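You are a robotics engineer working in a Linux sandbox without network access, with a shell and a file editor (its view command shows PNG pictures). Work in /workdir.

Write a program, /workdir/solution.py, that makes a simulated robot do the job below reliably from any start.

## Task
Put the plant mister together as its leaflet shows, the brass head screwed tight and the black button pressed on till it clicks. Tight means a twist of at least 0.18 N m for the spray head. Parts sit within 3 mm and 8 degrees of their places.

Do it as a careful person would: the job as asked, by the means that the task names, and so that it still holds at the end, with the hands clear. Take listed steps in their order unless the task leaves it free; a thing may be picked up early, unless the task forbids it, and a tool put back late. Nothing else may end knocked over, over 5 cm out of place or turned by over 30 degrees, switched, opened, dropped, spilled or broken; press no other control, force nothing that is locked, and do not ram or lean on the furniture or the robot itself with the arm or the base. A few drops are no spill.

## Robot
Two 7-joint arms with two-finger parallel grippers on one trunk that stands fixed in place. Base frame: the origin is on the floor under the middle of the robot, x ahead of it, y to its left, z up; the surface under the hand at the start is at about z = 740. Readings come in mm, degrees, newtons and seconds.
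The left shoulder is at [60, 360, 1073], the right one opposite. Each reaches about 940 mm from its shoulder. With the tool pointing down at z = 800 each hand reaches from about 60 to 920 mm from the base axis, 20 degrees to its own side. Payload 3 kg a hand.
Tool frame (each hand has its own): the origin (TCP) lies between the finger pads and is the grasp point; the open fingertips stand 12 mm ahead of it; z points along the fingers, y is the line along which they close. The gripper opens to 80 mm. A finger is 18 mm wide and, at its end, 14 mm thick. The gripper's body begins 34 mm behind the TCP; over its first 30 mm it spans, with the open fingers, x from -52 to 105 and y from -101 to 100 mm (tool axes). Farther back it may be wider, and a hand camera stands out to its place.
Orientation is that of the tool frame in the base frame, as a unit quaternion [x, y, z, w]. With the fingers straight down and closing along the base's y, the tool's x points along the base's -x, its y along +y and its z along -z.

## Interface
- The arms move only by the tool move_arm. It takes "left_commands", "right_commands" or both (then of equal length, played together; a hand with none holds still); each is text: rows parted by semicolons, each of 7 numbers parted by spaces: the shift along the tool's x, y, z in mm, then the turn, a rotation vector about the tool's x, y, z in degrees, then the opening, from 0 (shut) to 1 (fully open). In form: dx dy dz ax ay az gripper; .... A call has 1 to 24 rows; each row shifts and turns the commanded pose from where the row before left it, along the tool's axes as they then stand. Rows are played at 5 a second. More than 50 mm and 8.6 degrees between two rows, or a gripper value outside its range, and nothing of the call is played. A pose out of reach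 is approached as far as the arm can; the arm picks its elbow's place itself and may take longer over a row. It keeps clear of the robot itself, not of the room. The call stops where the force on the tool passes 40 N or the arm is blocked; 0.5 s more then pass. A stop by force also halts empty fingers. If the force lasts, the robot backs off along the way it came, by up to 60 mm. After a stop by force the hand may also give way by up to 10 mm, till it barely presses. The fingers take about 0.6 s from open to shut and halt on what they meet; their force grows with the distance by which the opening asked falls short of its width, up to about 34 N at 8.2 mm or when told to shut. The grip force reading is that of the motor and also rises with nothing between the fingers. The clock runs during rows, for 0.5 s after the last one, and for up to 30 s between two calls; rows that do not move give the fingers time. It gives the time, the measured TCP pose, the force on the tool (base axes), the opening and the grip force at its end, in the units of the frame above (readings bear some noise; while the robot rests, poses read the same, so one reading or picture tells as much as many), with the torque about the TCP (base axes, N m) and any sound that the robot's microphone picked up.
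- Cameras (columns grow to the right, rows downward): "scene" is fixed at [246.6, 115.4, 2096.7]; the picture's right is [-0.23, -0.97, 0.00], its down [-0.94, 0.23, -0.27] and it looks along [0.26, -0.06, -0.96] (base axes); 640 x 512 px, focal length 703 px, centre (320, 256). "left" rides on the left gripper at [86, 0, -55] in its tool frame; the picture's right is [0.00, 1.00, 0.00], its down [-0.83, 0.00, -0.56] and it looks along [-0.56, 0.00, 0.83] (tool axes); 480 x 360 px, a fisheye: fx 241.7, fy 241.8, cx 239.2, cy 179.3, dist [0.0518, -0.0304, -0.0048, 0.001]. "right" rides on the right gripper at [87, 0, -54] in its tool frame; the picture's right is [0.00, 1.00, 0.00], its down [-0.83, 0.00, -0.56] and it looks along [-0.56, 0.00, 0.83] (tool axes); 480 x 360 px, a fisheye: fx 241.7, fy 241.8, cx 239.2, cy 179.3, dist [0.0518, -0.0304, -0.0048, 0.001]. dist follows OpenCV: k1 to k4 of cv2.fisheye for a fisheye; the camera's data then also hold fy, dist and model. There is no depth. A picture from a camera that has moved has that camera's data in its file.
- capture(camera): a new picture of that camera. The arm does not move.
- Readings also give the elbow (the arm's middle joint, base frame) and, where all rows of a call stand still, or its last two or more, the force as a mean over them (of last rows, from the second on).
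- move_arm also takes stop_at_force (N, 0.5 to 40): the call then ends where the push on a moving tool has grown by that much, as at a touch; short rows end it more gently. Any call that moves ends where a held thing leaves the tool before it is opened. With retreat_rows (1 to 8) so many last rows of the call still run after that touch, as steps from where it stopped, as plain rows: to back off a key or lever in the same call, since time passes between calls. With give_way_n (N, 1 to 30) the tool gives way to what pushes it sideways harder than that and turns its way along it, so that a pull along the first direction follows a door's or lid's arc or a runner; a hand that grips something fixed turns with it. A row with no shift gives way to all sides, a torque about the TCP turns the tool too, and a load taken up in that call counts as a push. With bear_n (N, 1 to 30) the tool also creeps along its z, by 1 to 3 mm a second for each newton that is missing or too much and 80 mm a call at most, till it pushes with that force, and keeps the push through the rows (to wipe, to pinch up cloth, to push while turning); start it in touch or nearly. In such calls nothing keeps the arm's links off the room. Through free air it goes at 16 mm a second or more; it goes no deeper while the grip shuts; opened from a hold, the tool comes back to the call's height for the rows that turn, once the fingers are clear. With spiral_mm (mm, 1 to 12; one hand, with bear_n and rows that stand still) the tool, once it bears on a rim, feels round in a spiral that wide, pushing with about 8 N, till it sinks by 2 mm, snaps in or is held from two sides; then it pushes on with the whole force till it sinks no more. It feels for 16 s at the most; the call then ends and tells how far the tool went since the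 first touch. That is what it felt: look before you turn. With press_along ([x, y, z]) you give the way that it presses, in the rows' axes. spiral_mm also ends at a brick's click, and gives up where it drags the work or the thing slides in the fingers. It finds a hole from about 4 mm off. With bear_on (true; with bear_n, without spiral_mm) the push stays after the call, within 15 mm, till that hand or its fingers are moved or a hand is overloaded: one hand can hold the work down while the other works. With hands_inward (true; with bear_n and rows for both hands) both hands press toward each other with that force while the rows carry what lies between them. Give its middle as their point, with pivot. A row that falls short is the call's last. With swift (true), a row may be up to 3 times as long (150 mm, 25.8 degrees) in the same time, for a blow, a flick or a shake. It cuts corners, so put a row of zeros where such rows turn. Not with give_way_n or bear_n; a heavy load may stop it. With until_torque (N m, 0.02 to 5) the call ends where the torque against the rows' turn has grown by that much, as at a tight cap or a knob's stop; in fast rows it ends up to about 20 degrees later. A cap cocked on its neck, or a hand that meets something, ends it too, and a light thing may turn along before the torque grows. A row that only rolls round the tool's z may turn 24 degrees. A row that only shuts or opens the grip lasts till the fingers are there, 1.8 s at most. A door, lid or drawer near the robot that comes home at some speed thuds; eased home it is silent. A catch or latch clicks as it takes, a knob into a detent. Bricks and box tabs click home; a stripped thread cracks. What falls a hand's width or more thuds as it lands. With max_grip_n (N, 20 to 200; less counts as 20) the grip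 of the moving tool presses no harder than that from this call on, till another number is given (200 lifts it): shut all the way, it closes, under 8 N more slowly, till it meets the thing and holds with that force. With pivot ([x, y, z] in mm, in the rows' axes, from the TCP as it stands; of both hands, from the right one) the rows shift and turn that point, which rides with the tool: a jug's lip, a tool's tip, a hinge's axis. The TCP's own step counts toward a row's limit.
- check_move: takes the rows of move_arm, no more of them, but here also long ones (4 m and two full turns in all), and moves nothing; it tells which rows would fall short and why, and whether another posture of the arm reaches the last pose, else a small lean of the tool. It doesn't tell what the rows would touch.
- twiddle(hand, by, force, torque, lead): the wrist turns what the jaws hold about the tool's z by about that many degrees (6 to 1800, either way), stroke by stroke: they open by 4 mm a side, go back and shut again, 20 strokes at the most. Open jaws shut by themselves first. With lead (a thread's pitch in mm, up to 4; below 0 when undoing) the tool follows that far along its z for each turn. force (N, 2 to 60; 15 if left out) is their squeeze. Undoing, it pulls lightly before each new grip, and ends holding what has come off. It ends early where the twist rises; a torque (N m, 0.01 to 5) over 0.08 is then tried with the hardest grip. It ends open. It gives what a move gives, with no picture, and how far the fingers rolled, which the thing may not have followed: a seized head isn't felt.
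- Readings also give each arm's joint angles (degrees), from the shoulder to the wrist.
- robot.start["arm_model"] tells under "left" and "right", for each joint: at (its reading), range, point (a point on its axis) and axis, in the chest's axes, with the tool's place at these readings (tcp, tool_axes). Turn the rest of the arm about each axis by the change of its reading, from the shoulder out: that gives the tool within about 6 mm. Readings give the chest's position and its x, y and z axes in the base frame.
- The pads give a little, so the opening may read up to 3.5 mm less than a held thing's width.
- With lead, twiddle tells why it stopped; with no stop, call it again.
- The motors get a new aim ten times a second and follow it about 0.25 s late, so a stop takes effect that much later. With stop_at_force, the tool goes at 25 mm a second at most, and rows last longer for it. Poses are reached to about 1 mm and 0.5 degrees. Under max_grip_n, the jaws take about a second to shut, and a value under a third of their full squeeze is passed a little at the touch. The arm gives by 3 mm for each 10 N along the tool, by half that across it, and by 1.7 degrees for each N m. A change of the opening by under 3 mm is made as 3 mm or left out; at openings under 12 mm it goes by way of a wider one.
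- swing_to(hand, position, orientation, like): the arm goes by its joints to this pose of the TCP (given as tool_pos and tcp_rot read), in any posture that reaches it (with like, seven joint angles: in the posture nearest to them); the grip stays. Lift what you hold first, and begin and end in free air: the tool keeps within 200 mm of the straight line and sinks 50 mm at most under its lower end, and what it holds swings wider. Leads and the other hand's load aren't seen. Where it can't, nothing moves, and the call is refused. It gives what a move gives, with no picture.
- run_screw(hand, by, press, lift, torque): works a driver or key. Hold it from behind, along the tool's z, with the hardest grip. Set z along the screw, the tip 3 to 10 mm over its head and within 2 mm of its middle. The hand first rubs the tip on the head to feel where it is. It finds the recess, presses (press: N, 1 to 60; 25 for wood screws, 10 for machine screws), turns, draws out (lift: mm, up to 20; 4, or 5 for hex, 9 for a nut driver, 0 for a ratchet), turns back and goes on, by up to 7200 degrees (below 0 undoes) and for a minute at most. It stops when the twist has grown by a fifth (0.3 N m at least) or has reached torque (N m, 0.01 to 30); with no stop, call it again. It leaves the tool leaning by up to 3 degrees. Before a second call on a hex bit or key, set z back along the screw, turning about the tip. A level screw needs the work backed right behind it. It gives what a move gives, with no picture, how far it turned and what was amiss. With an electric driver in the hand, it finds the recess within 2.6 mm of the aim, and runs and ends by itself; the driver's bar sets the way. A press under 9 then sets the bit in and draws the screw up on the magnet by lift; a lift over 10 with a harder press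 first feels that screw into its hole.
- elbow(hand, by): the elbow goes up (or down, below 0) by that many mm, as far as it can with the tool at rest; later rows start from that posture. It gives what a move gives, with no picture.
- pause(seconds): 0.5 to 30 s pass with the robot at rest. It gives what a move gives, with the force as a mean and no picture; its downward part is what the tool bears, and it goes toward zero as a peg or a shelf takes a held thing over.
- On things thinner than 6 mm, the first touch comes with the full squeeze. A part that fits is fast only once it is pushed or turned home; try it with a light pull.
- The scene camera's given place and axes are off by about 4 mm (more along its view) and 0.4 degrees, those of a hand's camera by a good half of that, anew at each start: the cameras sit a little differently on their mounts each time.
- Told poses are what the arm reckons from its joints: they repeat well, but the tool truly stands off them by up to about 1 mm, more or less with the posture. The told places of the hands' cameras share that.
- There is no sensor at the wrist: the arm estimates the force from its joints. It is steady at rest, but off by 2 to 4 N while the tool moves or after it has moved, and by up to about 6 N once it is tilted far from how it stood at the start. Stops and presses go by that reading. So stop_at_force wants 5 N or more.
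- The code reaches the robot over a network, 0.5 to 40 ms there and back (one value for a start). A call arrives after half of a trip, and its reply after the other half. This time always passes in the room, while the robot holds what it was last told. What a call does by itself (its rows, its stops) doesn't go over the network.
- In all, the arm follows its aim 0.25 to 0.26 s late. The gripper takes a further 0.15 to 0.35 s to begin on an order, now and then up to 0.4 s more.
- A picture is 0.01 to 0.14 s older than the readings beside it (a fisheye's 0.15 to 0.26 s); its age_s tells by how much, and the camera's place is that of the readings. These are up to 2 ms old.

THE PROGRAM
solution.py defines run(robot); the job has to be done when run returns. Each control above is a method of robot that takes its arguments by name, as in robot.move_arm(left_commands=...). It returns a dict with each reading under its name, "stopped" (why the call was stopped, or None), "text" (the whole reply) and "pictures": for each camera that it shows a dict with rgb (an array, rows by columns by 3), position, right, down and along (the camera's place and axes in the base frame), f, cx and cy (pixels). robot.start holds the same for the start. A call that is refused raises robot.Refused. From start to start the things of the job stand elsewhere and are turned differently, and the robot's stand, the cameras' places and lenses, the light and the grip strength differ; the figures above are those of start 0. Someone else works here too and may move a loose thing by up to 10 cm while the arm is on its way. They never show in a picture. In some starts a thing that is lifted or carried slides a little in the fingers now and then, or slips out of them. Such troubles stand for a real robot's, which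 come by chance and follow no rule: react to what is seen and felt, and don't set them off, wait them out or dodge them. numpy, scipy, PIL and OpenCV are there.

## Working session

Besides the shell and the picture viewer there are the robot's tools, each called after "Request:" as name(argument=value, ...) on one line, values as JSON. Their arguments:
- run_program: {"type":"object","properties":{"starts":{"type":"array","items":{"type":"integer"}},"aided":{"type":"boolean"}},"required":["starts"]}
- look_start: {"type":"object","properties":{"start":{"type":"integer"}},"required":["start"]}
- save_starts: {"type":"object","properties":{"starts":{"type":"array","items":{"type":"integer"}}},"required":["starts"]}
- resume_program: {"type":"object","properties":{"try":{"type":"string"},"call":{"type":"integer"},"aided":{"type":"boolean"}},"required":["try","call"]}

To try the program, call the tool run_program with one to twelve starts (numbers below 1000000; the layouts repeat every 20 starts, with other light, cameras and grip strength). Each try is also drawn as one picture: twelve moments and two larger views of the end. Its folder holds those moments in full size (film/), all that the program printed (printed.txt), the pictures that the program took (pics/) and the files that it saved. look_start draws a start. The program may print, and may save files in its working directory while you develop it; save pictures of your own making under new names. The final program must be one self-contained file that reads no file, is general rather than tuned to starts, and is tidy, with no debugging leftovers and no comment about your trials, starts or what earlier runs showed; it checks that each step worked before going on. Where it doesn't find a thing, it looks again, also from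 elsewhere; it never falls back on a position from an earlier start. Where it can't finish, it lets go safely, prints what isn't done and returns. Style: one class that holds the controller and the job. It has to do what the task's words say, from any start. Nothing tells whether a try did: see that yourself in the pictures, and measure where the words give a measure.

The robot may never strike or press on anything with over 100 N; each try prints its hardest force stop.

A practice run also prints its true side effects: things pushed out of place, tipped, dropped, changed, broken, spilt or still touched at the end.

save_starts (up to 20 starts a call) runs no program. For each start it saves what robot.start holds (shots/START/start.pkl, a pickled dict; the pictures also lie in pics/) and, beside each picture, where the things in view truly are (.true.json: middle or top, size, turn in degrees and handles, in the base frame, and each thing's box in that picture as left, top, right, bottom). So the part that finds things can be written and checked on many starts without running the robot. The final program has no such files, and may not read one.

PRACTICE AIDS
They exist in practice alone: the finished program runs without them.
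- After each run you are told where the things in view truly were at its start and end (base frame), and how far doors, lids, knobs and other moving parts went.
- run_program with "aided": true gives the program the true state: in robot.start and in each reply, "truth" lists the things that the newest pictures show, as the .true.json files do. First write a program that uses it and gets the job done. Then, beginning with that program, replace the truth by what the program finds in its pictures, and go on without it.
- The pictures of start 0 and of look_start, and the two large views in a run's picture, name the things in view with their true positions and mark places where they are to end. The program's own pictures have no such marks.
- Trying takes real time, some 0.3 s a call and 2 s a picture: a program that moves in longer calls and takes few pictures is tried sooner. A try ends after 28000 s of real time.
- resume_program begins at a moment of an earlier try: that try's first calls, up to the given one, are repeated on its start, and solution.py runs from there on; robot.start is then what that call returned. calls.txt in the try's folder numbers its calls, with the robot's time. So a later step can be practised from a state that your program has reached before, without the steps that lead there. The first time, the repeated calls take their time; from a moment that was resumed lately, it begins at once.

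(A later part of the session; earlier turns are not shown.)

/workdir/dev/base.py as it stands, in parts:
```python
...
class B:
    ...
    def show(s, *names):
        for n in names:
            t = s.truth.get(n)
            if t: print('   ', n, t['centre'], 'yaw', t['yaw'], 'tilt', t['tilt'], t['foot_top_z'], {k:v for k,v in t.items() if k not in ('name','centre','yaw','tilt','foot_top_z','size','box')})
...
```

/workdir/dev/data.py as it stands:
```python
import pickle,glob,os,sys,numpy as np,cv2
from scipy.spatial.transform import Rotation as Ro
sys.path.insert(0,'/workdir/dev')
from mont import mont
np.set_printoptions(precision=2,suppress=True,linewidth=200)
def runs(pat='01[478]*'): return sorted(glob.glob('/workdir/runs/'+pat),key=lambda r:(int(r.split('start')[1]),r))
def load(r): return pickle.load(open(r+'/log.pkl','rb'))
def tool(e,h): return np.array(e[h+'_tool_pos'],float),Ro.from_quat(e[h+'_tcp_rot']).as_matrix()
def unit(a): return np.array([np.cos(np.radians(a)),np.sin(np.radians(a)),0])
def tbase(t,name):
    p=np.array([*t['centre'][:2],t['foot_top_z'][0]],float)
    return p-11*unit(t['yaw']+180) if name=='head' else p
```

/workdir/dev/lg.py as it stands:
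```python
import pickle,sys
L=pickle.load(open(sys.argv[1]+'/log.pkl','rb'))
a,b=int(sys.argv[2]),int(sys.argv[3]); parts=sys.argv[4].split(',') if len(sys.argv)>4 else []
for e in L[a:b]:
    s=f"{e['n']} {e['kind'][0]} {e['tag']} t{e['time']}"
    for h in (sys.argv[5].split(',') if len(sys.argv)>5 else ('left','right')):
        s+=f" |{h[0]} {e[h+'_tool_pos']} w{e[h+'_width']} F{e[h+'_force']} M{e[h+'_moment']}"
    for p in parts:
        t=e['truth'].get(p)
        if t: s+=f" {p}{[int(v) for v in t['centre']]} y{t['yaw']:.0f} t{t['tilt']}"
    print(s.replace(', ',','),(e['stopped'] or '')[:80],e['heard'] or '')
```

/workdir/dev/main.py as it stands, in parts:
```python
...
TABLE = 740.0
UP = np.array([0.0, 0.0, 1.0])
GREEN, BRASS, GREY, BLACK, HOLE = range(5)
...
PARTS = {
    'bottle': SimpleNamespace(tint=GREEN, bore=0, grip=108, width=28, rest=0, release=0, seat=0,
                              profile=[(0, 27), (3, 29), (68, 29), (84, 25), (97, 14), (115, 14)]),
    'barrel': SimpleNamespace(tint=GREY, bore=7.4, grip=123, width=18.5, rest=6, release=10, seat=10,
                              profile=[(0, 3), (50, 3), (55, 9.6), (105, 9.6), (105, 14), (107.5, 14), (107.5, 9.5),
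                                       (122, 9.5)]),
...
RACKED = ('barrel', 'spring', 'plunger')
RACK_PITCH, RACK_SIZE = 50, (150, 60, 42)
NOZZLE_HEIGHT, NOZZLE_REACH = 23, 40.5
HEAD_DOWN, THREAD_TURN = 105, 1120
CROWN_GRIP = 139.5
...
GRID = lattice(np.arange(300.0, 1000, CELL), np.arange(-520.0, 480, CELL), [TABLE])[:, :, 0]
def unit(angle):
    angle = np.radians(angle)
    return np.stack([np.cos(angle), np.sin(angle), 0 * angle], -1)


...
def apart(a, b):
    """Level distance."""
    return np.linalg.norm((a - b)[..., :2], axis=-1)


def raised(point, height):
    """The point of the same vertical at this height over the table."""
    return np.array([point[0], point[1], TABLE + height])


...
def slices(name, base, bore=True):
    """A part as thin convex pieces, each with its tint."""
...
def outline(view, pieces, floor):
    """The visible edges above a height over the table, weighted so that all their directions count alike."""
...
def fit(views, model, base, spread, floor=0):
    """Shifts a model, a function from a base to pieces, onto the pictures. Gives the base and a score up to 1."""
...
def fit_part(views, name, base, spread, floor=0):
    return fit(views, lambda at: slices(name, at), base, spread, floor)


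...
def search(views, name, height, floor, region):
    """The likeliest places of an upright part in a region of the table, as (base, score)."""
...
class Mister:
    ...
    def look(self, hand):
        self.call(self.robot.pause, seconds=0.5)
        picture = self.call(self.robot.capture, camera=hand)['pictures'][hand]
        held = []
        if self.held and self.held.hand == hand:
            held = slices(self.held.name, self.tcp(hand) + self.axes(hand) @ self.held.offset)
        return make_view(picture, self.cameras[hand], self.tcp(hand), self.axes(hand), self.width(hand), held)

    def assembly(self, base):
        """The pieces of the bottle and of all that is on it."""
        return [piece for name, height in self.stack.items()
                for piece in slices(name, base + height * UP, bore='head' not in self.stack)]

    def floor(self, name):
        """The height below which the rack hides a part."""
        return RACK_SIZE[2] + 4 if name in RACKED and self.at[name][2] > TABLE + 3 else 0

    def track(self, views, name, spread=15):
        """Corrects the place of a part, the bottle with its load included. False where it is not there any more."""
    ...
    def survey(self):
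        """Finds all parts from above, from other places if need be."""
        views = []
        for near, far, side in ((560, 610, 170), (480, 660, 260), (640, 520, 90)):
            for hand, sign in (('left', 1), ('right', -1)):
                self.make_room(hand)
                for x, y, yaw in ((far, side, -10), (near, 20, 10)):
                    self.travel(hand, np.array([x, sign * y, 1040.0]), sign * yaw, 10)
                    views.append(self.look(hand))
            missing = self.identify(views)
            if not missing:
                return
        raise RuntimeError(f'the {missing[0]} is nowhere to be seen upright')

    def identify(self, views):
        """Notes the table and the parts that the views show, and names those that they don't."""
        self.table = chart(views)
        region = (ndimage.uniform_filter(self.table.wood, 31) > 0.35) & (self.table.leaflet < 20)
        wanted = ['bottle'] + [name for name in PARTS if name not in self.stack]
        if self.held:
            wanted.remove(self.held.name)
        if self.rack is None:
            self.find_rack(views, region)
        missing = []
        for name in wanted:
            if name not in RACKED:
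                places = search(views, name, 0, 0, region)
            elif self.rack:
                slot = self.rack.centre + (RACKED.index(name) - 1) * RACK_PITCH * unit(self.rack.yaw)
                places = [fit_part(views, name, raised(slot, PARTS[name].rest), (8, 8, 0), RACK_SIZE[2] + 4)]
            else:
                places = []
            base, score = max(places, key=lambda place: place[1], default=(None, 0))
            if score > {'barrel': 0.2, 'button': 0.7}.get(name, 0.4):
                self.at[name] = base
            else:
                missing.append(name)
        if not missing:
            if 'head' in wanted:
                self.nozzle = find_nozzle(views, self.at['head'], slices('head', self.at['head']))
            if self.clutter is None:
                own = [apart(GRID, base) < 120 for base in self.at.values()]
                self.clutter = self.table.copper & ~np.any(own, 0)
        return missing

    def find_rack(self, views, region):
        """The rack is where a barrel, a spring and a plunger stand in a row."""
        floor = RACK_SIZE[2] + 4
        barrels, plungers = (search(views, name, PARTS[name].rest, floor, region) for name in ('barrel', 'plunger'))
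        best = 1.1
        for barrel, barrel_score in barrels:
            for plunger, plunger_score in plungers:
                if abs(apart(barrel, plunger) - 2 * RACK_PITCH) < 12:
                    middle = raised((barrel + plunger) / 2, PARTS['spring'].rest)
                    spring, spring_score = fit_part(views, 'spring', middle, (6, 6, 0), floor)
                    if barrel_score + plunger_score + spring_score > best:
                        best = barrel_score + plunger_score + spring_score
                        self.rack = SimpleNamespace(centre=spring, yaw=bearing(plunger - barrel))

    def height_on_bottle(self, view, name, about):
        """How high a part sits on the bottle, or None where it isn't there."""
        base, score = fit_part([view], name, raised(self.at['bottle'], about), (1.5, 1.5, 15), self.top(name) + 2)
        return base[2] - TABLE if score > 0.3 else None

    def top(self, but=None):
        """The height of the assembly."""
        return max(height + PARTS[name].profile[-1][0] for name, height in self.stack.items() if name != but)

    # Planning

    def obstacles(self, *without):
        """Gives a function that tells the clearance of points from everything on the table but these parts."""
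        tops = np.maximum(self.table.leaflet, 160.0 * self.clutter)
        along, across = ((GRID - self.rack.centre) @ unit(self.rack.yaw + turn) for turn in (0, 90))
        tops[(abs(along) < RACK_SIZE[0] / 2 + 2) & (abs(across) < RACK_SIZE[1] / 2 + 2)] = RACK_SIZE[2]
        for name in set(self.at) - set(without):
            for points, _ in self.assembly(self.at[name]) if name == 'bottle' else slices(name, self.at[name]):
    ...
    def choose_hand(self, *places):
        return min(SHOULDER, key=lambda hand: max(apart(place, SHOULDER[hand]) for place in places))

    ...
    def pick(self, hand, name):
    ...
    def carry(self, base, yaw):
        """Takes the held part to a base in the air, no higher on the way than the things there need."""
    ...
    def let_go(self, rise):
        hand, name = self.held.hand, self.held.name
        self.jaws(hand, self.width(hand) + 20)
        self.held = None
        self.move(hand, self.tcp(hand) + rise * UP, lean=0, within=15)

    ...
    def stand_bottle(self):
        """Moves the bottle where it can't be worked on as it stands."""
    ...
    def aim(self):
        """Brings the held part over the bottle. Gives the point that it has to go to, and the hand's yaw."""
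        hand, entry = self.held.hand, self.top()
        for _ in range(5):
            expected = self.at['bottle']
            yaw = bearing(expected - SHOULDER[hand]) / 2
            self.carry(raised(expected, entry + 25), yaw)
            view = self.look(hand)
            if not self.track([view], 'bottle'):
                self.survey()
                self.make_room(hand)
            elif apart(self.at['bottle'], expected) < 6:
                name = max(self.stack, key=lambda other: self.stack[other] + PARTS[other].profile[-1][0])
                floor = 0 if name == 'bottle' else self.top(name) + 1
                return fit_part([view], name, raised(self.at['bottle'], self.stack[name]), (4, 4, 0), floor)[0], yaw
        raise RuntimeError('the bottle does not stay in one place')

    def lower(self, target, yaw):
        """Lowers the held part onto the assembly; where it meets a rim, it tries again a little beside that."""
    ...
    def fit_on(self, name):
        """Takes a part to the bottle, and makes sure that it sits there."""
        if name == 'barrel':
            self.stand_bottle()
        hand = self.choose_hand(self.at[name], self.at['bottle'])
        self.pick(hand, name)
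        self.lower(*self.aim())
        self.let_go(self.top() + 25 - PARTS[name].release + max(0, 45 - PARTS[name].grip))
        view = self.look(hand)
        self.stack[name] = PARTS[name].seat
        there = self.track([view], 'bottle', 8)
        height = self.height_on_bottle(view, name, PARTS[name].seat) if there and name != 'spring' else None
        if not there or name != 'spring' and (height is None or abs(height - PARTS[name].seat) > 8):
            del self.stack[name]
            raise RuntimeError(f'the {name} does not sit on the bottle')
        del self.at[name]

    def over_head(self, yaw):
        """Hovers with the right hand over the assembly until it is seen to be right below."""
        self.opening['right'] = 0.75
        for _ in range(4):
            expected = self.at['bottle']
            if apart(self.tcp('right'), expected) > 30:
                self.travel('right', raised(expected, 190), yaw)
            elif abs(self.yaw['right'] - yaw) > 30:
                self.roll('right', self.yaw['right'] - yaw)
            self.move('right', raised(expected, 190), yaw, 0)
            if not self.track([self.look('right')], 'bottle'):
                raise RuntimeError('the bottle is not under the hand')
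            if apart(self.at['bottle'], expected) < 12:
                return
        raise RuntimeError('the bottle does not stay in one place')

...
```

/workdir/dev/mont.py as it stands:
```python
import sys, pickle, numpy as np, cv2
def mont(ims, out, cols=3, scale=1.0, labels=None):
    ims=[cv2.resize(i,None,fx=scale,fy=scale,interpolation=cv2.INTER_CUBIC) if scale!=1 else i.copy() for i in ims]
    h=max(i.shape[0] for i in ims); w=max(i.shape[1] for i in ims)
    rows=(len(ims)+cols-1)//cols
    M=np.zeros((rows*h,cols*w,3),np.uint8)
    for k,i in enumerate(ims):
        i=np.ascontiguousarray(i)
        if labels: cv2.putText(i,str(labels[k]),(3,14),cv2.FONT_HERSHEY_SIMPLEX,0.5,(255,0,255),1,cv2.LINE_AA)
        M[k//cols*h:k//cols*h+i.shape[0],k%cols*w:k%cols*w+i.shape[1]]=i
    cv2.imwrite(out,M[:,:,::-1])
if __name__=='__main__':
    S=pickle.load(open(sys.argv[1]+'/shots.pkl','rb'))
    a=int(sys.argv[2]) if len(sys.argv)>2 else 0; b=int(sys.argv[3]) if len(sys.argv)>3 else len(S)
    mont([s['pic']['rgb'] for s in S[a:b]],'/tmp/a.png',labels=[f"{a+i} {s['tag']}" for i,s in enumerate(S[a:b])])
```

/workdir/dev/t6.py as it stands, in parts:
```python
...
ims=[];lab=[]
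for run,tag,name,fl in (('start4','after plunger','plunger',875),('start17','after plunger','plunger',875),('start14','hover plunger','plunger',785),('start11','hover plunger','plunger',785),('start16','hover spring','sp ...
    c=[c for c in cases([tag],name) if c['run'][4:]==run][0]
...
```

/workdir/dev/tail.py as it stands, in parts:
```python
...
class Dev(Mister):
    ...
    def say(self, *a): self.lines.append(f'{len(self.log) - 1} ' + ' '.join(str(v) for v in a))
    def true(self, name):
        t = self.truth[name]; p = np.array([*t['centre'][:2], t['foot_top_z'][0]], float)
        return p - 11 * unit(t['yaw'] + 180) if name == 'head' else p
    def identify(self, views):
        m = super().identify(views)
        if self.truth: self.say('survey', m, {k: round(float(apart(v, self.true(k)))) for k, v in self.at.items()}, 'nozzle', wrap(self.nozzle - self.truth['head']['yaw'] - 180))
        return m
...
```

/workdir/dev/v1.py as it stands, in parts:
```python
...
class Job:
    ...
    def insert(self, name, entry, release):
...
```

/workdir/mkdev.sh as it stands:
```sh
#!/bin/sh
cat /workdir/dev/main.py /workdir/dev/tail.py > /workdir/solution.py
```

View /tmp/a.png

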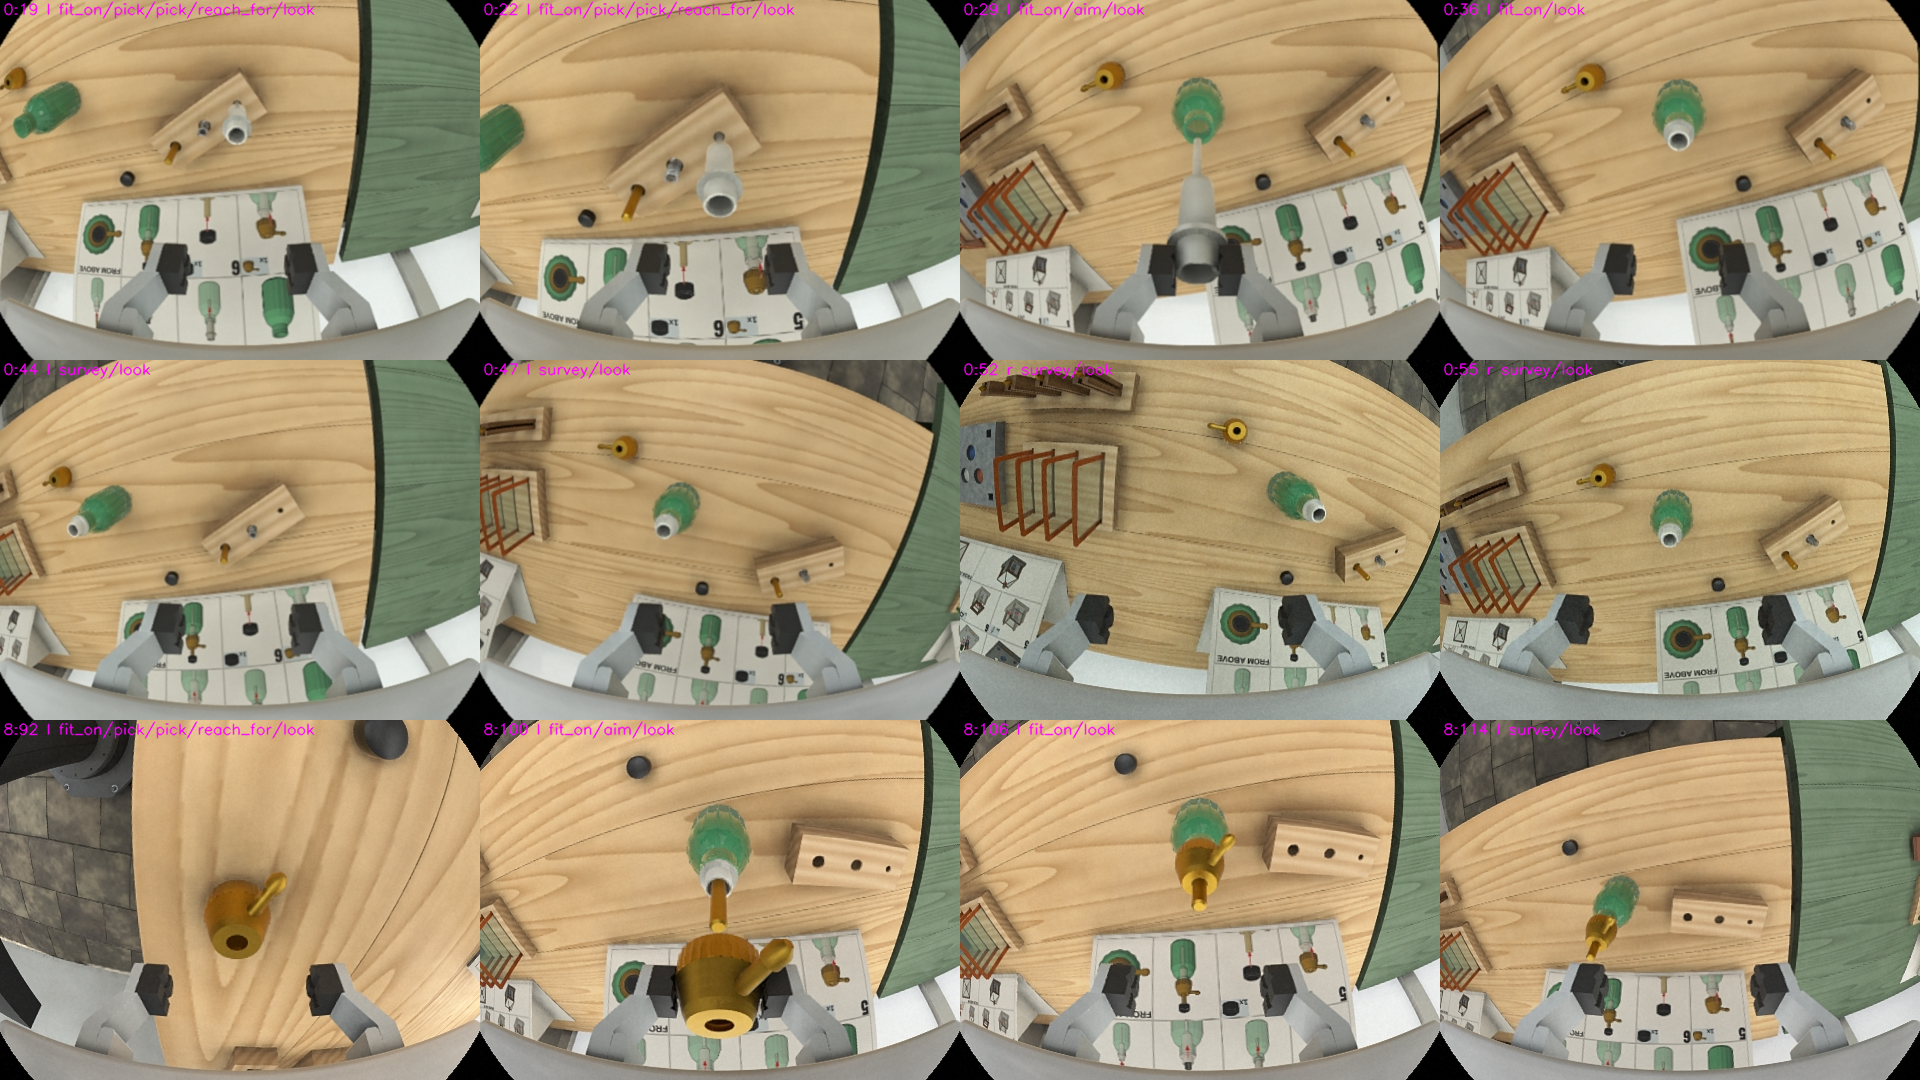

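```bash
cd /workdir; cat > /tmp/t.py <<'E'
import sys; sys.path.insert(0,'/workdir/dev')
from data import *
for r in runs():
    L=load(r); s=r[-7:]
    k=0
    for e in L:
        t=e['truth']
        if e['kind']=='capture' and e['tag'] in('over head','after head','stroke','over button') and 'plunger' in t:
            if e['tag']=='stroke':
                k+=1
                if k not in(2,3): continue
            s+=f" |{e['tag'][:8]} p{t['plunger']['tilt']} {(np.array(t['plunger']['centre'])-t['bottle']['centre'])[:2]}"+(f" h{t['head']['tilt']} {t['head']['foot_top_z'][0]-740:.0f}" if 'head' in t and e['tag']!='over head' else '')
    print(s.replace('. ',' ').replace('.]',']'))
E
python /tmp/t.py; python dev/lg.py runs/021_start8 78 107 head,plunger,bottle left | grep -v " p " | sed 's/F\[.*M\[[^]]*\]//' | cut -c1-200 | awk 'NR<6 || NR>18'
```

```text
_start0 |over hea p0 [0 1] |after he p0 [0 1] h0 112 |stroke p0 [0 0] h0 111 |stroke p0 [0 0] h0 110 |over but p0 [0 0] h0 105
_start1 |over hea p0 [ 0 -1] |after he p0 [ 0 -1] h0 112 |stroke p0 [ 0 -1] h0 111 |stroke p0 [ 0 -1] h0 110 |over but p0 [0 0] h0 105
_start2 |over hea p0 [-1  0] |after he p0 [-1  0] h0 112 |stroke p0 [-1  0] h0 111 |stroke p0 [0 0] h0 110
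_start3 |over hea p0 [0 0] |after he p0 [0 0] h0 112 |stroke p0 [1 1] h0 111 |stroke p0 [1 1] h0 110 |over but p0 [ 0 -1] h0 105
_start4 |over hea p0 [0 0] |after he p0 [ 0 -1] h0 112 |stroke p0 [0 0] h0 111 |stroke p0 [0 0] h0 110 |over but p0 [ 0 -1] h0 105
_start5 |over hea p0 [0 1] |after he p0 [0 0] h0 112 |stroke p0 [0 1] h0 111 |stroke p0 [0 1] h0 110 |over but p0 [ 0 -1] h0 105
_start6 |over hea p0 [ 0 -1] |after he p0 [0 0] h0 112 |stroke p0 [0 0] h0 111 |stroke p0 [-1  0] h0 110 |over but p0 [1 0] h0 105
_start7 |over hea p0 [0 0] |after he p0 [0 0] h0 112 |stroke p0 [ 0 -1] h0 111 |stroke p0 [ 0 -1] h0 110
_start8 |over hea p0 [ 0 -1] |after he p0 [0 0] h0 112 |stroke p0 [0 0] h0 111 |stroke p0 [ 0 -1] h0 110 |over but p0 [0 0] h0 105
_start9 |over hea p0 [ 0 -1] |after he p0 [ 0 -1] h0 112 |stroke p0 [-1  0] h0 111 |stroke p0 [-1  0] h0 110 |over but p0 [0 0] h0 105
start10 |over hea p0 [0 1] |after he p0 [0 1] h0 112 |stroke p0 [0 1] h0 111 |stroke p0 [0 0] h0 110 |over but p0 [0 0] h0 105
start11 |over hea p0 [-1  0] |after he p0 [0 0] h0 112 |stroke p0 [ 0 -1] h0 111 |stroke p0 [ 0 -1] h0 110
start12 |over hea p0 [0 0] |after he p0 [0 0] h0 112 |stroke p0 [0 0] h0 111 |stroke p0 [0 1] h0 110
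start13
start14
start15
start16 |over hea p0 [ 0 -1] |after he p0 [0 0] h0 112 |stroke p0 [ 0 -1] h0 111 |stroke p0 [0 0] h0 110
start17
start18
start19
78 m fit_on/lower/lower/move/glide t94.9 |l [669.1,62.5,942.4] w9.0  head[531,-107,756] y-113 t0 plunger[670,63,913] y-132 t0 bottle[668,62,797] y-125 t0  
79 m fit_on/lower/lower/move/glide t95.6 |l [669.5,62.8,941.3] w9.0  head[531,-107,756] y-113 t0 plunger[670,63,912] y-132 t0 bottle[668,62,797] y-125 t0  
80 m fit_on/lower/lower/glide t97.5 |l [668.8,61.9,910.0] w9.0  head[531,-107,756] y-113 t0 plunger[669,62,881] y-131 t0 bottle[668,62,797] y-125 t0  
81 m fit_on/let_go/jaws t98.6 |l [668.5,62.0,910.0] w29.1  head[531,-107,756] y-113 t0 plunger[669,62,881] y-131 t0 bottle[668,62,797] y-125 t0  
82 m fit_on/let_go/move/glide t99.6 |l [668.5,62.1,956.6] w29.1  head[531,-107,756] y-113 t0 plunger[669,62,881] y-131 t0 bottle[668,62,797] y-125 t0  
100 c fit_on/aim/look t119.8 |l [668.1,62.6,956.8] w36.0  head[661,70,953] y-45 t0 plunger[669,62,881] y-131 t0 bottle[668,62,797] y-125 t0  
101 m fit_on/lower/lower/move/glide t120.8 |l [671.3,61.2,941.5] w36.0  head[664,69,938] y-45 t0 plunger[669,62,881] y-131 t0 bottle[668,62,797] y-125 t0  
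102 m fit_on/lower/lower/glide t123.9 |l [671.1,61.4,878.3] w36.0  head[664,70,875] y-45 t0 plunger[670,62,881] y-131 t3 bottle[668,62,797] y-125 t0  
103 m fit_on/let_go/jaws t125.0 |l [671.5,61.1,878.5] w56.1  head[663,69,874] y-46 t11 plunger[672,61,881] y-132 t8 bottle[668,62,797] y-125 t0  
104 m fit_on/let_go/move/glide t126.2 |l [671.9,61.1,980.9] w56.1  head[663,69,874] y-46 t11 plunger[672,61,881] y-132 t8 bottle[668,62,797] y-125 t0  
106 c fit_on/look t127.2 |l [671.8,61.1,981.0] w56.1  head[663,69,874] y-46 t11 plunger[672,61,881] y-132 t8 bottle[668,62,797] y-125 t0  
```

```bash
cd /workdir/dev && python - <<'E'
s=open('main.py').read()
def rep(a,b,n=1):
    global s
    assert s.count(a)>=1,a
    s=s.replace(a,b)
rep('''    def assembly(self, base):
        """The pieces of the bottle and of all that is on it."""
        return [piece for name, height in self.stack.items()
                for piece in slices(name, base + height * UP, bore='head' not in self.stack)]
''','''    def assembly(self, base):
        """The pieces of the bottle and of all that is on it."""
        return [piece for name, height in self.stack.items()
                for piece in slices(name, base + height * UP, bore='head' not in self.stack)]

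    def pump(self, base):
        """The assembly without the bottle, whose clear wall has a less exact outline."""
        return [piece for piece in self.assembly(base) if piece[1] != GREEN]
''')
a=s.index('    def height_on_bottle'); b=s.index('    # Planning')
s=s[:a]+'''    def sits(self, views, name):
        """Whether a part shows at its place on the bottle; at another height it would seem to be off the axis."""
        if name in ('bottle', 'spring'):
            return True
        floor = self.top(name) + 1 if name in RACKED else 0
        base, score = fit_part(views, name, raised(self.at['bottle'], self.stack[name]), (12, 12, 0), floor)
        return score > 0.25 and apart(base, self.at['bottle']) < 7

    def top(self, but=None):
        """The height of the assembly."""
        return max(height + PARTS[name].profile[-1][0] for name, height in self.stack.items() if name != but)

'''+s[b:]
a=s.index("        wanted = ['bottle'] +"); b=s.index('    def find_rack')
s=s[:a]+'''        if self.rack is None:
            self.find_rack(views, region)
        if self.rack is None or not self.find(views, 'bottle', region):
            return 'bottle' if self.rack else 'rack'
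        newest = list(self.stack)[-1]
        if not self.sits(views, newest):
            del self.stack[newest]
        self.at = {name: base for name, base in self.at.items() if name == 'bottle' or name not in self.stack}
        for name in PARTS:
            if name not in self.stack and not (self.held and self.held.name == name or self.find(views, name, region)):
                return name
        self.track(views, 'bottle' if 'head' in self.stack else 'head', 3)
        if self.clutter is None:
            self.clutter = self.table.copper & ~np.any([apart(GRID, base) < 120 for base in self.at.values()], 0)
        return None

    def find(self, views, name, region):
        if name in RACKED:
            slot = self.rack.centre + (RACKED.index(name) - 1) * RACK_PITCH * unit(self.rack.yaw)
            places = [fit_part(views, name, raised(slot, PARTS[name].rest), (8, 8, 0), RACK_SIZE[2] + 4)]
        else:
            places = search(views, name, 0, 0, region)
        base, score = max(places, key=lambda place: place[1], default=(None, 0))
        if score < {'barrel': 0.2, 'button': 0.7}.get(name, 0.4):
            return False
        self.at[name] = base
        return True

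'''+s[b:]
rep('''"""Notes the table and the parts that the views show, and names those that they don't."""''','''"""Notes the table and the parts that the views show. Gives the name of a thing that they don't, if any."""''')
rep("the {missing[0]} is","the {missing} is")
rep("self.carry(raised(expected, entry + 25), yaw)","self.carry(raised(expected, entry + 22 + PARTS[self.held.name].profile[0][1]), yaw)")
rep('''                name = max(self.stack, key=lambda other: self.stack[other] + PARTS[other].profile[-1][0])
                floor = 0 if name == 'bottle' else self.top(name) + 1
                return fit_part([view], name, raised(self.at['bottle'], self.stack[name]), (4, 4, 0), floor)[0], yaw
''','''                if 'barrel' in self.stack:
                    self.at['bottle'], _ = fit([view], self.pump, self.at['bottle'], (4, 4, 0), NECK_TOP + 1)
                return self.at['bottle'], yaw
''')
rep("HEAD_DOWN, THREAD_TURN = 105, 1120","NECK_TOP, HEAD_DOWN, THREAD_TURN = 115, 105, 1120")
a=s.index("        if name == 'barrel':\n            self.stand_bottle()"); b=s.index('    def over_head')
s=s[:a]+'''        if name in self.stack:
            return
        if name == 'barrel':
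            self.stand_bottle()
        part, hand = PARTS[name], self.choose_hand(self.at[name], self.at['bottle'])
        self.pick(hand, name)
        self.lower(*self.aim())
        self.stack[name] = part.seat
        del self.at[name]
        self.let_go(self.top() + 35 - part.release - part.grip)
        if name == 'head':
            self.nozzle += self.yaw[hand] - gripped
        if not self.sits([self.look(hand)], name):
            raise RuntimeError(f'the {name} does not seem to sit on the bottle')

'''+s[b:]
rep("        self.pick(hand, name)\n        self.lower(","        self.pick(hand, name)\n        gripped = self.yaw[hand]\n        self.lower(")
open('main.py','w').write(s)
s=open('tail.py').read()
a=s.index("    def height_on_bottle"); b=s.index("    def over_head")
s=s[:a]+'''    def sits(self, views, name):
        r = super().sits(views, name)
        if self.truth and name not in ('bottle', 'spring'):
            base, score = fit_part(views, name, raised(self.at['bottle'], self.stack[name]), (12, 12, 0), self.top(name) + 1 if name in RACKED else 0)
            self.say('sits', name, r, round(score, 2), round(apart(base, self.at['bottle']), 1), 'true', self.true(name)[2] - TABLE, self.truth[name]['tilt'])
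        return r
'''+s[b:]
s=s.replace("for k, v in self.at.items()}, 'nozzle'","for k, v in self.at.items() if k in self.truth}, 'nozzle'")
open('tail.py','w').write(s)
E
../mkdev.sh
```

```text
(no output)
```

Request:
run_program(starts=[0,8], aided=true)

```text
start 0: the program ran to its end; ended at 468 s after 332 calls; force stops 0; side effects: none; picture: runs/022_start0/film.png
truly, at the start (base frame, mm): mister bottle middle [594.0, -36.0, 797.0], turned 178.0 degrees; pump barrel middle [649.0, 225.0, 807.0], turned -63.0 degrees; pump spring middle [669.0, 180.0, 788.0], turned -63.0 degrees; pump plunger middle [692.0, 136.0, 793.0], turned -63.0 degrees; spray head middle [522.0, -145.0, 756.0], turned 89.0 degrees; thumb button middle [753.0, 20.0, 748.0], turned -58.0 degrees; corner post middle [487.0, -310.0, 819.0], turned 0.0 degrees; corner post middle [487.0, -360.0, 819.0], turned -90.0 degrees; corner post middle [487.0, -410.0, 819.0], turned -90.0 degrees; clear pane middle [637.0, -319.0, 803.0], turned 0.0 degrees; clear pane middle [637.0, -363.0, 803.0], turned 0.0 degrees; corner post middle [487.0, -460.0, 819.0], turned 180.0 degrees; post holder middle [487.0, -385.0, 753.0], turned -90.0 degrees; clear pane middle [637.0, -407.0, 803.0], turned 0.0 degrees; clear pane middle [637.0, -451.0, 803.0], turned 0.0 degrees; pane holder middle [637.0, -385.0, 753.0], turned -90.0 degrees
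truly, at the end (base frame, mm): mister bottle middle [604.0, 22.0, 797.0], turned -48.0 degrees; pump plunger middle [604.0, 22.0, 881.0], turned 65.0 degrees; spray head middle [613.0, 15.0, 861.0], turned 142.0 degrees; thumb button middle [604.0, 22.0, 911.0], turned -52.0 degrees; corner post middle [487.0, -460.0, 819.0], turned 180.0 degrees; corner post middle [487.0, -410.0, 819.0], turned -90.0 degrees; corner post middle [487.0, -360.0, 819.0], turned -90.0 degrees; corner post middle [487.0, -310.0, 819.0], turned 0.0 degrees; post holder middle [487.0, -385.0, 753.0], turned -90.0 degrees; clear pane middle [637.0, -451.0, 803.0], turned 0.0 degrees; clear pane middle [637.0, -407.0, 803.0], turned 0.0 degrees; clear pane middle [637.0, -363.0, 803.0], turned 0.0 degrees; clear pane middle [637.0, -319.0, 803.0], turned 0.0 degrees; pane holder middle [637.0, -385.0, 753.0], turned -90.0 degrees
twist False head went 5.0 M 0.42 grip 33.6 h 104.0
Trying again: the head is not tight yet.
twist True head went 1.0 M 0.23 grip 0.0 h 105.0
The mister is put together.

start 8: the program ran to its end; ended at 340 s after 253 calls; force stops 0; side effects: none; picture: runs/022_start8/film.png
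truly, at the start (base frame, mm): mister bottle middle [668.0, 62.0, 797.0], turned -125.0 degrees; pump barrel middle [741.0, 259.0, 807.0], turned -105.0 degrees; pump spring middle [727.0, 212.0, 788.0], turned -105.0 degrees; pump plunger middle [714.0, 164.0, 793.0], turned -105.0 degrees; spray head middle [531.0, -107.0, 756.0], turned -113.0 degrees; thumb button middle [577.0, -3.0, 748.0], turned -99.0 degrees; corner post middle [587.0, -360.0, 819.0], turned 0.0 degrees; corner post middle [587.0, -410.0, 819.0], turned -90.0 degrees; clear pane middle [737.0, -369.0, 803.0], turned 0.0 degrees; pump parts holder middle [727.0, 212.0, 761.0], turned -105.0 degrees; clear pane middle [737.0, -413.0, 803.0], turned 0.0 degrees; corner post middle [587.0, -460.0, 819.0], turned -90.0 degrees; post holder middle [587.0, -435.0, 753.0], turned -90.0 degrees; clear pane middle [737.0, -457.0, 803.0], turned 0.0 degrees; corner post middle [587.0, -510.0, 819.0], turned -180.0 degrees; pane holder middle [737.0, -435.0, 753.0], turned -90.0 degrees
truly, at the end (base frame, mm): mister bottle middle [677.0, 59.0, 797.0], turned 83.0 degrees; pump plunger middle [677.0, 59.0, 881.0], turned 81.0 degrees; spray head middle [687.0, 54.0, 861.0], turned 153.0 degrees; thumb button middle [677.0, 59.0, 911.0], turned -97.0 degrees; corner post middle [587.0, -460.0, 819.0], turned -90.0 degrees; corner post middle [587.0, -510.0, 819.0], turned -180.0 degrees; corner post middle [587.0, -410.0, 819.0], turned -90.0 degrees; corner post middle [587.0, -360.0, 819.0], turned 0.0 degrees; post holder middle [587.0, -435.0, 753.0], turned -90.0 degrees; clear pane middle [737.0, -501.0, 803.0], turned 0.0 degrees; clear pane middle [737.0, -457.0, 803.0], turned 0.0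 degrees; clear pane middle [737.0, -413.0, 803.0], turned 0.0 degrees; clear pane middle [737.0, -369.0, 803.0], turned 0.0 degrees
twist True head went 6.0 M -0.19 grip 0.0 h 105.0
The mister is put together.
```

```bash
cd /workdir; cat runs/022_start0/dev.txt runs/022_start8/dev.txt
```

```text
14 survey None {'bottle': 1, 'barrel': 1, 'spring': 2, 'plunger': 2, 'head': 1, 'button': 1} nozzle 1.0
27 pick left barrel w 18.3 inhand err [-1.2 -0.9 -0. ]
31 aim barrel err [ 1.2 -0.3] inhand err [-1.4  0.2 -0.8]
35 lowered barrel calls 4 stops 0
39 sits barrel True 0.59 0.2 true 10.0 0
50 pick left spring w 10.7 inhand err [ 1.2  1.  -0. ]
54 aim spring err [ 0.3 -0.1] inhand err [1.3 0.3 0.4]
57 lowered spring calls 3 stops 0
73 pick left plunger w 9.0 inhand err [ 0.8 -0.6 -0. ]
77 aim plunger err [-0.5 -0.6] inhand err [1.1 0.5 0.1]
80 lowered plunger calls 3 stops 0
84 sits plunger True 1.0 0.7 true 110.0 0
98 pick right head w 36.2 inhand err [-0.6  0.1 -0. ]
102 aim head err [ 0.  -1.4] inhand err [-0.6 -0.1 -0.1]
105 lowered head calls 3 stops 0
109 sits head True 0.52 1.0 true 112.0 0
114 over 0 lag -1 nozzle err 1 xy [ 2.4 -2.7  0. ] h 112.0 rel 199.0
125 over 181 lag 2 nozzle err 1 xy [ 0.9 -3.  -0. ] h 111.0 rel 31.0
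136 over 359 lag -2 nozzle err 0 xy [ 1.7 -2.5  0. ] h 110.0 rel 221.0
147 over 541 lag 2 nozzle err 0 xy [ 1.1 -2.7 -0. ] h 109.0 rel 56.0
158 over 719 lag -2 nozzle err -1 xy [ 1.6 -2.3  0. ] h 108.0 rel 252.0
169 over 901 lag 2 nozzle err 0 xy [ 2.2 -2.7  0. ] h 106.0 rel 81.0
180 over 1080 lag -2 nozzle err 0 xy [ 1.9 -2.5  0. ] h 105.0 rel 266.0
191 over 1261 lag 2 nozzle err 0 xy [ 2.2 -3.  -0. ] h 105.0 rel 196.0
199 over 1321 lag -1 nozzle err 1 xy [ 0.4 -2.8 -0. ] h 105.0 rel 195.0
216 over 1321 lag 0 nozzle err 0 xy [ 0.2 -3.2  0. ] h 105.0 rel 195.0
249 sits head True 0.62 0.5 true 105.0 0
249 survey None {'bottle': 1, 'button': 2} nozzle -1.0
254 over 940 lag 2 nozzle err 1 xy [ 0.6 -3.3  0. ] h 105.0 rel 190.0
265 over 1118 lag -6 nozzle err -4 xy [ 0.5 -2.8 -0. ] h 105.0 rel 190.0
275 over 1293 lag 5 nozzle err 0 xy [ 0.5 -2.5 -0. ] h 105.0 rel 190.0
290 over 1288 lag -2 nozzle err -2 xy [ 0.1 -2.6 -0. ] h 105.0 rel 191.0
316 pick left button w 23.8 inhand err [-0.2  0.2  0. ]
320 aim button err [1.  0.3] inhand err [ 0.6 -0.2  0.3]
324 lowered button calls 4 stops 0
328 sits button True 0.95 1.2 true 164.0 0
14 survey None {'bottle': 1, 'barrel': 1, 'spring': 3, 'plunger': 1, 'head': 1, 'button': 1} nozzle 1.0
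28 pick left barrel w 18.6 inhand err [-1.8 -0.7 -0. ]
32 aim barrel err [0.1 0.2] inhand err [-1.5 -1.  -0.3]
35 lowered barrel calls 3 stops 0
39 sits barrel True 0.66 0.4 true 10.0 0
51 pick left spring w 10.8 inhand err [ 0.6  0.3 -0. ]
55 aim spring err [ 0.5 -0. ] inhand err [ 1.  -0.2  0.5]
57 lowered spring calls 2 stops 0
73 pick left plunger w 9.0 inhand err [ 0.7  0.  -0. ]
77 aim plunger err [ 0.2 -0.2] inhand err [ 0.1  0.1 -0.1]
80 lowered plunger calls 3 stops 0
84 sits plunger True 0.99 0.8 true 110.0 0
95 pick left head w 36.3 inhand err [0.1 0.1 0. ]
99 aim head err [-0.7 -0.5] inhand err [ 0.7 -0.4 -0.4]
102 lowered head calls 3 stops 0
106 sits head True 0.63 1.1 true 112.0 0
115 over 0 lag 1 nozzle err 2 xy [ 1.8  1.1 -0. ] h 112.0 rel 79.0
126 over 179 lag 0 nozzle err 1 xy [ 2.3  1.4 -0. ] h 111.0 rel 264.0
137 over 359 lag 0 nozzle err 0 xy [1.4 1.5 0. ] h 110.0 rel 93.0
148 over 539 lag 0 nozzle err 0 xy [1.5 1.7 0. ] h 109.0 rel 280.0
159 over 719 lag 0 nozzle err 0 xy [2.2 1.4 0. ] h 107.0 rel 104.0
170 over 899 lag 0 nozzle err 0 xy [ 2.3  1.5 -0. ] h 106.0 rel 288.0
181 over 1079 lag 0 nozzle err 0 xy [ 2.5  1.6 -0. ] h 105.0 rel 114.0
191 over 1236 lag 1 nozzle err 1 xy [ 1.4  1.2 -0. ] h 105.0 rel 75.0
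208 over 1235 lag 0 nozzle err 0 xy [2.4 1.4 0. ] h 105.0 rel 76.0
236 pick left button w 23.7 inhand err [-0.  -0.3  0. ]
240 aim button err [0.7 0.2] inhand err [-0.   0.2 -0.6]
244 lowered button calls 4 stops 0
248 sits button True 0.87 1.4 true 164.0 0
```

```bash
cd /workdir; cat > dev/lg.py <<'E'
import pickle,sys,numpy as np
from scipy.spatial.transform import Rotation as Ro
L=pickle.load(open('/workdir/runs/'+sys.argv[1]+'/log.pkl','rb'))
a,b=int(sys.argv[2]),int(sys.argv[3]); parts=sys.argv[4].split(',') if len(sys.argv)>4 else []
for e in L[a:b]:
    if e['kind']=='pause': continue
    tag=e['tag'].split('/'); s=f"{e['n']} {'/'.join(tag[-3:])[-26:]}"
    for h in (sys.argv[5].split(',') if len(sys.argv)>5 else ('left','right')):
        R=Ro.from_quat(e[h+'_tcp_rot']).as_matrix(); yaw=np.degrees(np.arctan2(R[1,1],R[0,1]))-90
        s+=f" |{h[0]}{e[h+'_tool_pos']} y{yaw%360:.0f} w{e[h+'_width']} F{[round(v) for v in e[h+'_force']]} Mz{e[h+'_moment'][2]}"
    for p in parts:
        t=e['truth'].get(p)
        if t: s+=f" {p[:2]}{[int(v) for v in t['centre']]}y{t['yaw']:.0f}t{t['tilt']}"
    print(s.replace(', ',','),(e['stopped'] or '')[:90],e['heard'] or '')
E
python dev/lg.py 022_start0 124 148 bottle,head right; python dev/lg.py 022_start0 216 226 bottle,head;  python dev/lg.py 022_start0 290 298 bottle,head; python dev/lg.py 022_start8 208 216 bottle,head
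```

```text
125 over_head/over_head/look |r[594.5,-32.7,930.3] y198 w60.3 F[0,-1,-1] Mz0.17 bo[592,-32,797]y168t0 he[602,-28,867]y-161t0  
126 run_down/move/glide |r[591.7,-28.6,878.8] y198 w60.3 F[1,0,0] Mz0.13 bo[592,-32,797]y168t0 he[602,-28,867]y-161t0  
127 screw/run_down/jaws |r[592.4,-29.0,880.6] y198 w33.1 F[1,-1,1] Mz0.05 bo[591,-30,798]y167t1 he[602,-26,867]y-162t1  
128 screw/run_down/roll |r[592.3,-29.0,880.4] y108 w32.8 F[-1,-1,8] Mz0.02 bo[591,-29,798]y163t2 he[596,-38,867]y108t2  
129 screw/run_down/roll |r[591.7,-28.7,880.5] y18 w32.8 F[-2,-1,10] Mz0.1 bo[591,-28,798]y157t2 he[583,-32,867]y18t2  
130 run_down/leave_head/jaws |r[590.8,-28.3,882.4] y18 w60.0 F[0,0,-1] Mz0.11 bo[590,-27,797]y157t0 he[579,-31,866]y18t0  
131 leave_head/move/glide |r[592.1,-28.9,930.1] y18 w60.0 F[0,0,-1] Mz-0.13 bo[590,-27,797]y157t0 he[579,-31,866]y18t0  
132 over_head/over_head/roll |r[592.2,-28.9,930.3] y109 w60.0 F[0,0,-1] Mz0.06 bo[590,-27,797]y157t0 he[579,-31,866]y18t0  
133 over_head/over_head/roll |r[591.7,-28.4,929.9] y200 w60.0 F[-1,0,1] Mz0.18 bo[590,-27,797]y157t0 he[579,-31,866]y18t0  
134 over_head/move/glide |r[592.1,-29.0,929.6] y200 w60.0 F[-1,0,1] Mz0.12 bo[590,-27,797]y157t0 he[579,-31,866]y18t0  
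136 over_head/over_head/look |r[592.0,-29.0,929.6] y200 w60.0 F[-1,0,0] Mz0.12 bo[590,-27,797]y157t0 he[579,-31,866]y18t0  
137 run_down/move/glide |r[590.6,-24.2,879.8] y200 w60.0 F[0,0,-1] Mz0.1 bo[590,-27,797]y157t0 he[579,-31,866]y18t0  
138 screw/run_down/jaws |r[591.2,-24.4,881.7] y200 w31.9 F[0,-1,4] Mz0.08 bo[590,-26,798]y157t1 he[579,-29,866]y19t1  
139 screw/run_down/roll |r[591.4,-24.1,881.8] y110 w31.6 F[-1,-2,9] Mz0.04 bo[589,-23,798]y146t2 he[587,-12,866]y-71t2  
140 screw/run_down/roll |r[591.4,-23.5,882.0] y20 w31.3 F[-2,-2,12] Mz0.13 bo[590,-23,798]y144t3 he[604,-19,865]y-160t3  
141 run_down/leave_head/jaws |r[591.6,-22.8,884.1] y20 w60.6 F[0,0,-2] Mz0.13 bo[588,-22,797]y144t0 he[598,-19,865]y-160t0  
142 leave_head/move/glide |r[591.1,-23.7,930.3] y20 w60.6 F[0,-1,0] Mz0.1 bo[588,-22,797]y144t0 he[598,-19,865]y-160t0  
143 over_head/over_head/roll |r[591.7,-24.1,930.6] y109 w60.6 F[0,-1,-1] Mz0.13 bo[588,-22,797]y144t0 he[598,-19,865]y-160t0  
144 over_head/over_head/roll |r[591.5,-24.2,930.3] y198 w60.6 F[0,-1,-1] Mz-0.02 bo[588,-22,797]y144t0 he[598,-19,865]y-160t0  
145 over_head/move/glide |r[590.4,-23.8,930.3] y198 w60.6 F[0,-1,0] Mz0.0 bo[588,-22,797]y144t0 he[598,-19,865]y-160t0  
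147 over_head/over_head/look |r[590.4,-23.9,930.3] y198 w60.6 F[0,-1,0] Mz0.0 bo[588,-22,797]y144t0 he[598,-19,865]y-160t0  
216 over_head/over_head/look |l[587.2,13.6,812.4] y293 w56.5 F[4,0,-1] Mz-0.26 |r[589.9,6.8,929.7] y113 w59.7 F[0,0,0] Mz0.14 bo[590,6,798]y-57t0 he[599,-2,861]y138t0  
217 twist/move/glide |l[587.2,13.5,812.4] y293 w56.5 F[3,0,-1] Mz-0.29 |r[593.6,6.6,879.1] y113 w59.7 F[0,0,0] Mz0.19 bo[590,6,798]y-57t0 he[599,-2,861]y138t0  
218 screw/twist/twist |l[587.1,13.6,812.4] y293 w56.5 F[3,0,-1] Mz-0.26 |r[593.8,6.8,877.2] y113 w59.7 F[-2,0,4] Mz0.32 bo[590,6,798]y-57t0 he[599,-2,861]y138t0  
219 twist/twist/jaws |l[589.0,14.8,812.5] y294 w56.3 F[8,2,0] Mz-0.18 |r[593.1,7.0,878.1] y113 w31.0 F[-6,-3,10] Mz0.15 bo[592,6,798]y-55t1 he[602,0,861]y140t1  
220 screw/twist/twist |l[589.0,14.5,812.3] y293 w56.3 F[10,1,0] Mz-0.48 |r[593.2,8.5,879.2] y78 w30.2 F[-5,0,16] Mz0.42 bo[592,6,798]y-56t1 he[601,-2,861]y134t1  
221 twist/twist/jaws |l[587.0,13.1,812.2] y294 w56.0 F[4,0,-1] Mz-0.2 |r[592.1,7.7,879.8] y79 w60.0 F[1,0,-1] Mz-0.05 bo[590,5,798]y-55t1 he[599,-3,861]y135t1  
222 twist/twist/roll |l[587.2,13.0,812.2] y294 w56.0 F[4,-2,-1] Mz-0.15 |r[594.5,7.8,877.2] y87 w60.0 F[0,0,12] Mz0.1 bo[590,5,798]y-55t1 he[599,-3,861]y135t1  
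223 twist/leave_head/jaws |l[587.2,13.0,812.2] y294 w56.0 F[4,-2,-1] Mz-0.17 |r[594.4,7.9,877.3] y87 w60.0 F[-1,0,12] Mz0.09 bo[590,5,798]y-55t1 he[599,-3,861]y135t1  
224 leave_head/move/glide |l[587.3,13.1,812.3] y294 w56.0 F[4,-1,-1] Mz-0.09 |r[594.2,6.5,925.2] y87 w60.0 F[1,-1,-1] Mz0.04 bo[590,5,798]y-55t1 he[599,-3,861]y135t1  
225 travel/move/glide |l[587.3,13.2,812.3] y294 w56.0 F[4,-1,0] Mz-0.08 |r[593.1,6.6,1010.3] y87 w60.0 F[0,-1,-2] Mz0.09 bo[590,5,798]y-55t1 he[599,-3,861]y135t1  
290 over_head/over_head/look |l[601.2,26.6,812.9] y296 w56.3 F[4,0,-1] Mz-0.39 |r[605.3,20.1,929.8] y121 w59.4 F[0,0,-1] Mz0.17 bo[605,20,798]y-45t0 he[614,14,861]y146t0  
291 twist/move/glide |l[601.2,26.6,812.9] y296 w56.3 F[4,1,0] Mz-0.39 |r[607.3,21.6,879.4] y119 w59.4 F[0,-2,1] Mz0.23 bo[605,20,798]y-45t0 he[614,14,861]y146t0  
292 screw/twist/twist |l[601.2,26.6,812.9] y296 w56.3 F[4,1,-1] Mz-0.38 |r[608.3,21.4,877.0] y119 w59.4 F[0,-1,6] Mz0.23 bo[605,20,797]y-45t0 he[614,13,861]y146t0  
293 twist/twist/jaws |l[602.8,27.6,813.2] y296 w56.3 F[7,1,0] Mz-0.23 |r[606.3,21.8,878.1] y119 w31.0 F[-6,-3,8] Mz-0.07 bo[606,21,798]y-45t1 he[616,15,861]y145t1  
294 screw/twist/twist |l[603.0,28.6,813.2] y295 w56.0 F[3,0,0] Mz-0.24 |r[606.7,22.5,880.2] y109 w29.6 F[-1,0,3] Mz0.01 bo[606,23,798]y-48t1 he[615,16,861]y142t1 stopped in row 11 (right hand): the torque grew by the amount asked; the commanded pose is 
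295 twist/twist/jaws |l[603.0,28.5,813.2] y296 w56.0 F[3,-1,0] Mz-0.17 |r[606.6,22.4,880.2] y110 w60.0 F[1,0,-1] Mz0.09 bo[606,23,798]y-48t1 he[615,16,861]y142t1  
296 twist/twist/roll |l[603.0,28.5,813.2] y296 w56.0 F[3,-1,0] Mz-0.17 |r[606.8,22.9,877.8] y119 w60.0 F[0,0,0] Mz0.22 bo[606,23,798]y-48t1 he[615,16,861]y142t1  
297 twist/leave_head/jaws |l[603.0,28.5,813.2] y296 w56.0 F[3,-1,0] Mz-0.18 |r[607.2,22.6,878.2] y119 w60.0 F[0,0,0] Mz0.19 bo[606,23,798]y-48t1 he[615,16,861]y142t1  
208 over_head/over_head/look |l[673.6,62.4,813.0] y314 w56.4 F[-1,0,1] Mz0.01 |r[678.4,56.8,929.4] y135 w59.7 F[-1,0,0] Mz-0.03 bo[677,59,797]y84t0 he[688,55,861]y160t0  
209 twist/move/glide |l[673.6,62.4,813.0] y314 w56.4 F[-1,0,2] Mz0.03 |r[678.3,57.1,879.6] y135 w59.7 F[0,-1,1] Mz-0.02 bo[677,59,797]y84t0 he[688,55,861]y160t0  
210 screw/twist/twist |l[673.6,62.4,813.0] y314 w56.4 F[-1,0,1] Mz0.05 |r[679.3,57.2,877.7] y135 w59.7 F[0,-1,6] Mz0.04 bo[677,59,797]y84t0 he[688,55,861]y160t0  
211 twist/twist/jaws |l[673.7,62.4,812.9] y314 w56.4 F[0,0,0] Mz0.12 |r[678.5,57.3,878.0] y135 w31.5 F[-1,1,6] Mz-0.14 bo[677,59,797]y84t0 he[688,55,861]y160t0  
212 screw/twist/twist |l[674.1,63.1,813.0] y313 w56.4 F[1,2,1] Mz-0.09 |r[678.5,57.3,879.9] y120 w30.0 F[-2,-2,3] Mz0.0 bo[677,59,798]y83t0 he[687,54,861]y153t0 stopped in row 14 (right hand): the torque grew by the amount asked; the commanded pose is 
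213 twist/twist/jaws |l[674.1,63.0,813.0] y313 w56.4 F[0,1,1] Mz0.04 |r[678.5,57.3,877.9] y119 w60.0 F[0,0,1] Mz0.01 bo[677,59,798]y83t0 he[687,54,861]y153t0  
214 twist/twist/roll |l[674.1,63.1,813.0] y313 w56.4 F[0,1,1] Mz0.02 |r[678.8,56.9,878.0] y129 w60.0 F[0,0,0] Mz-0.04 bo[677,59,798]y83t0 he[687,54,861]y153t0  
215 twist/leave_head/jaws |l[674.1,63.1,813.0] y313 w56.4 F[0,1,1] Mz0.03 |r[678.7,56.9,878.0] y129 w60.0 F[0,0,0] Mz-0.04 bo[677,59,798]y83t0 he[687,54,861]y153t0  
```

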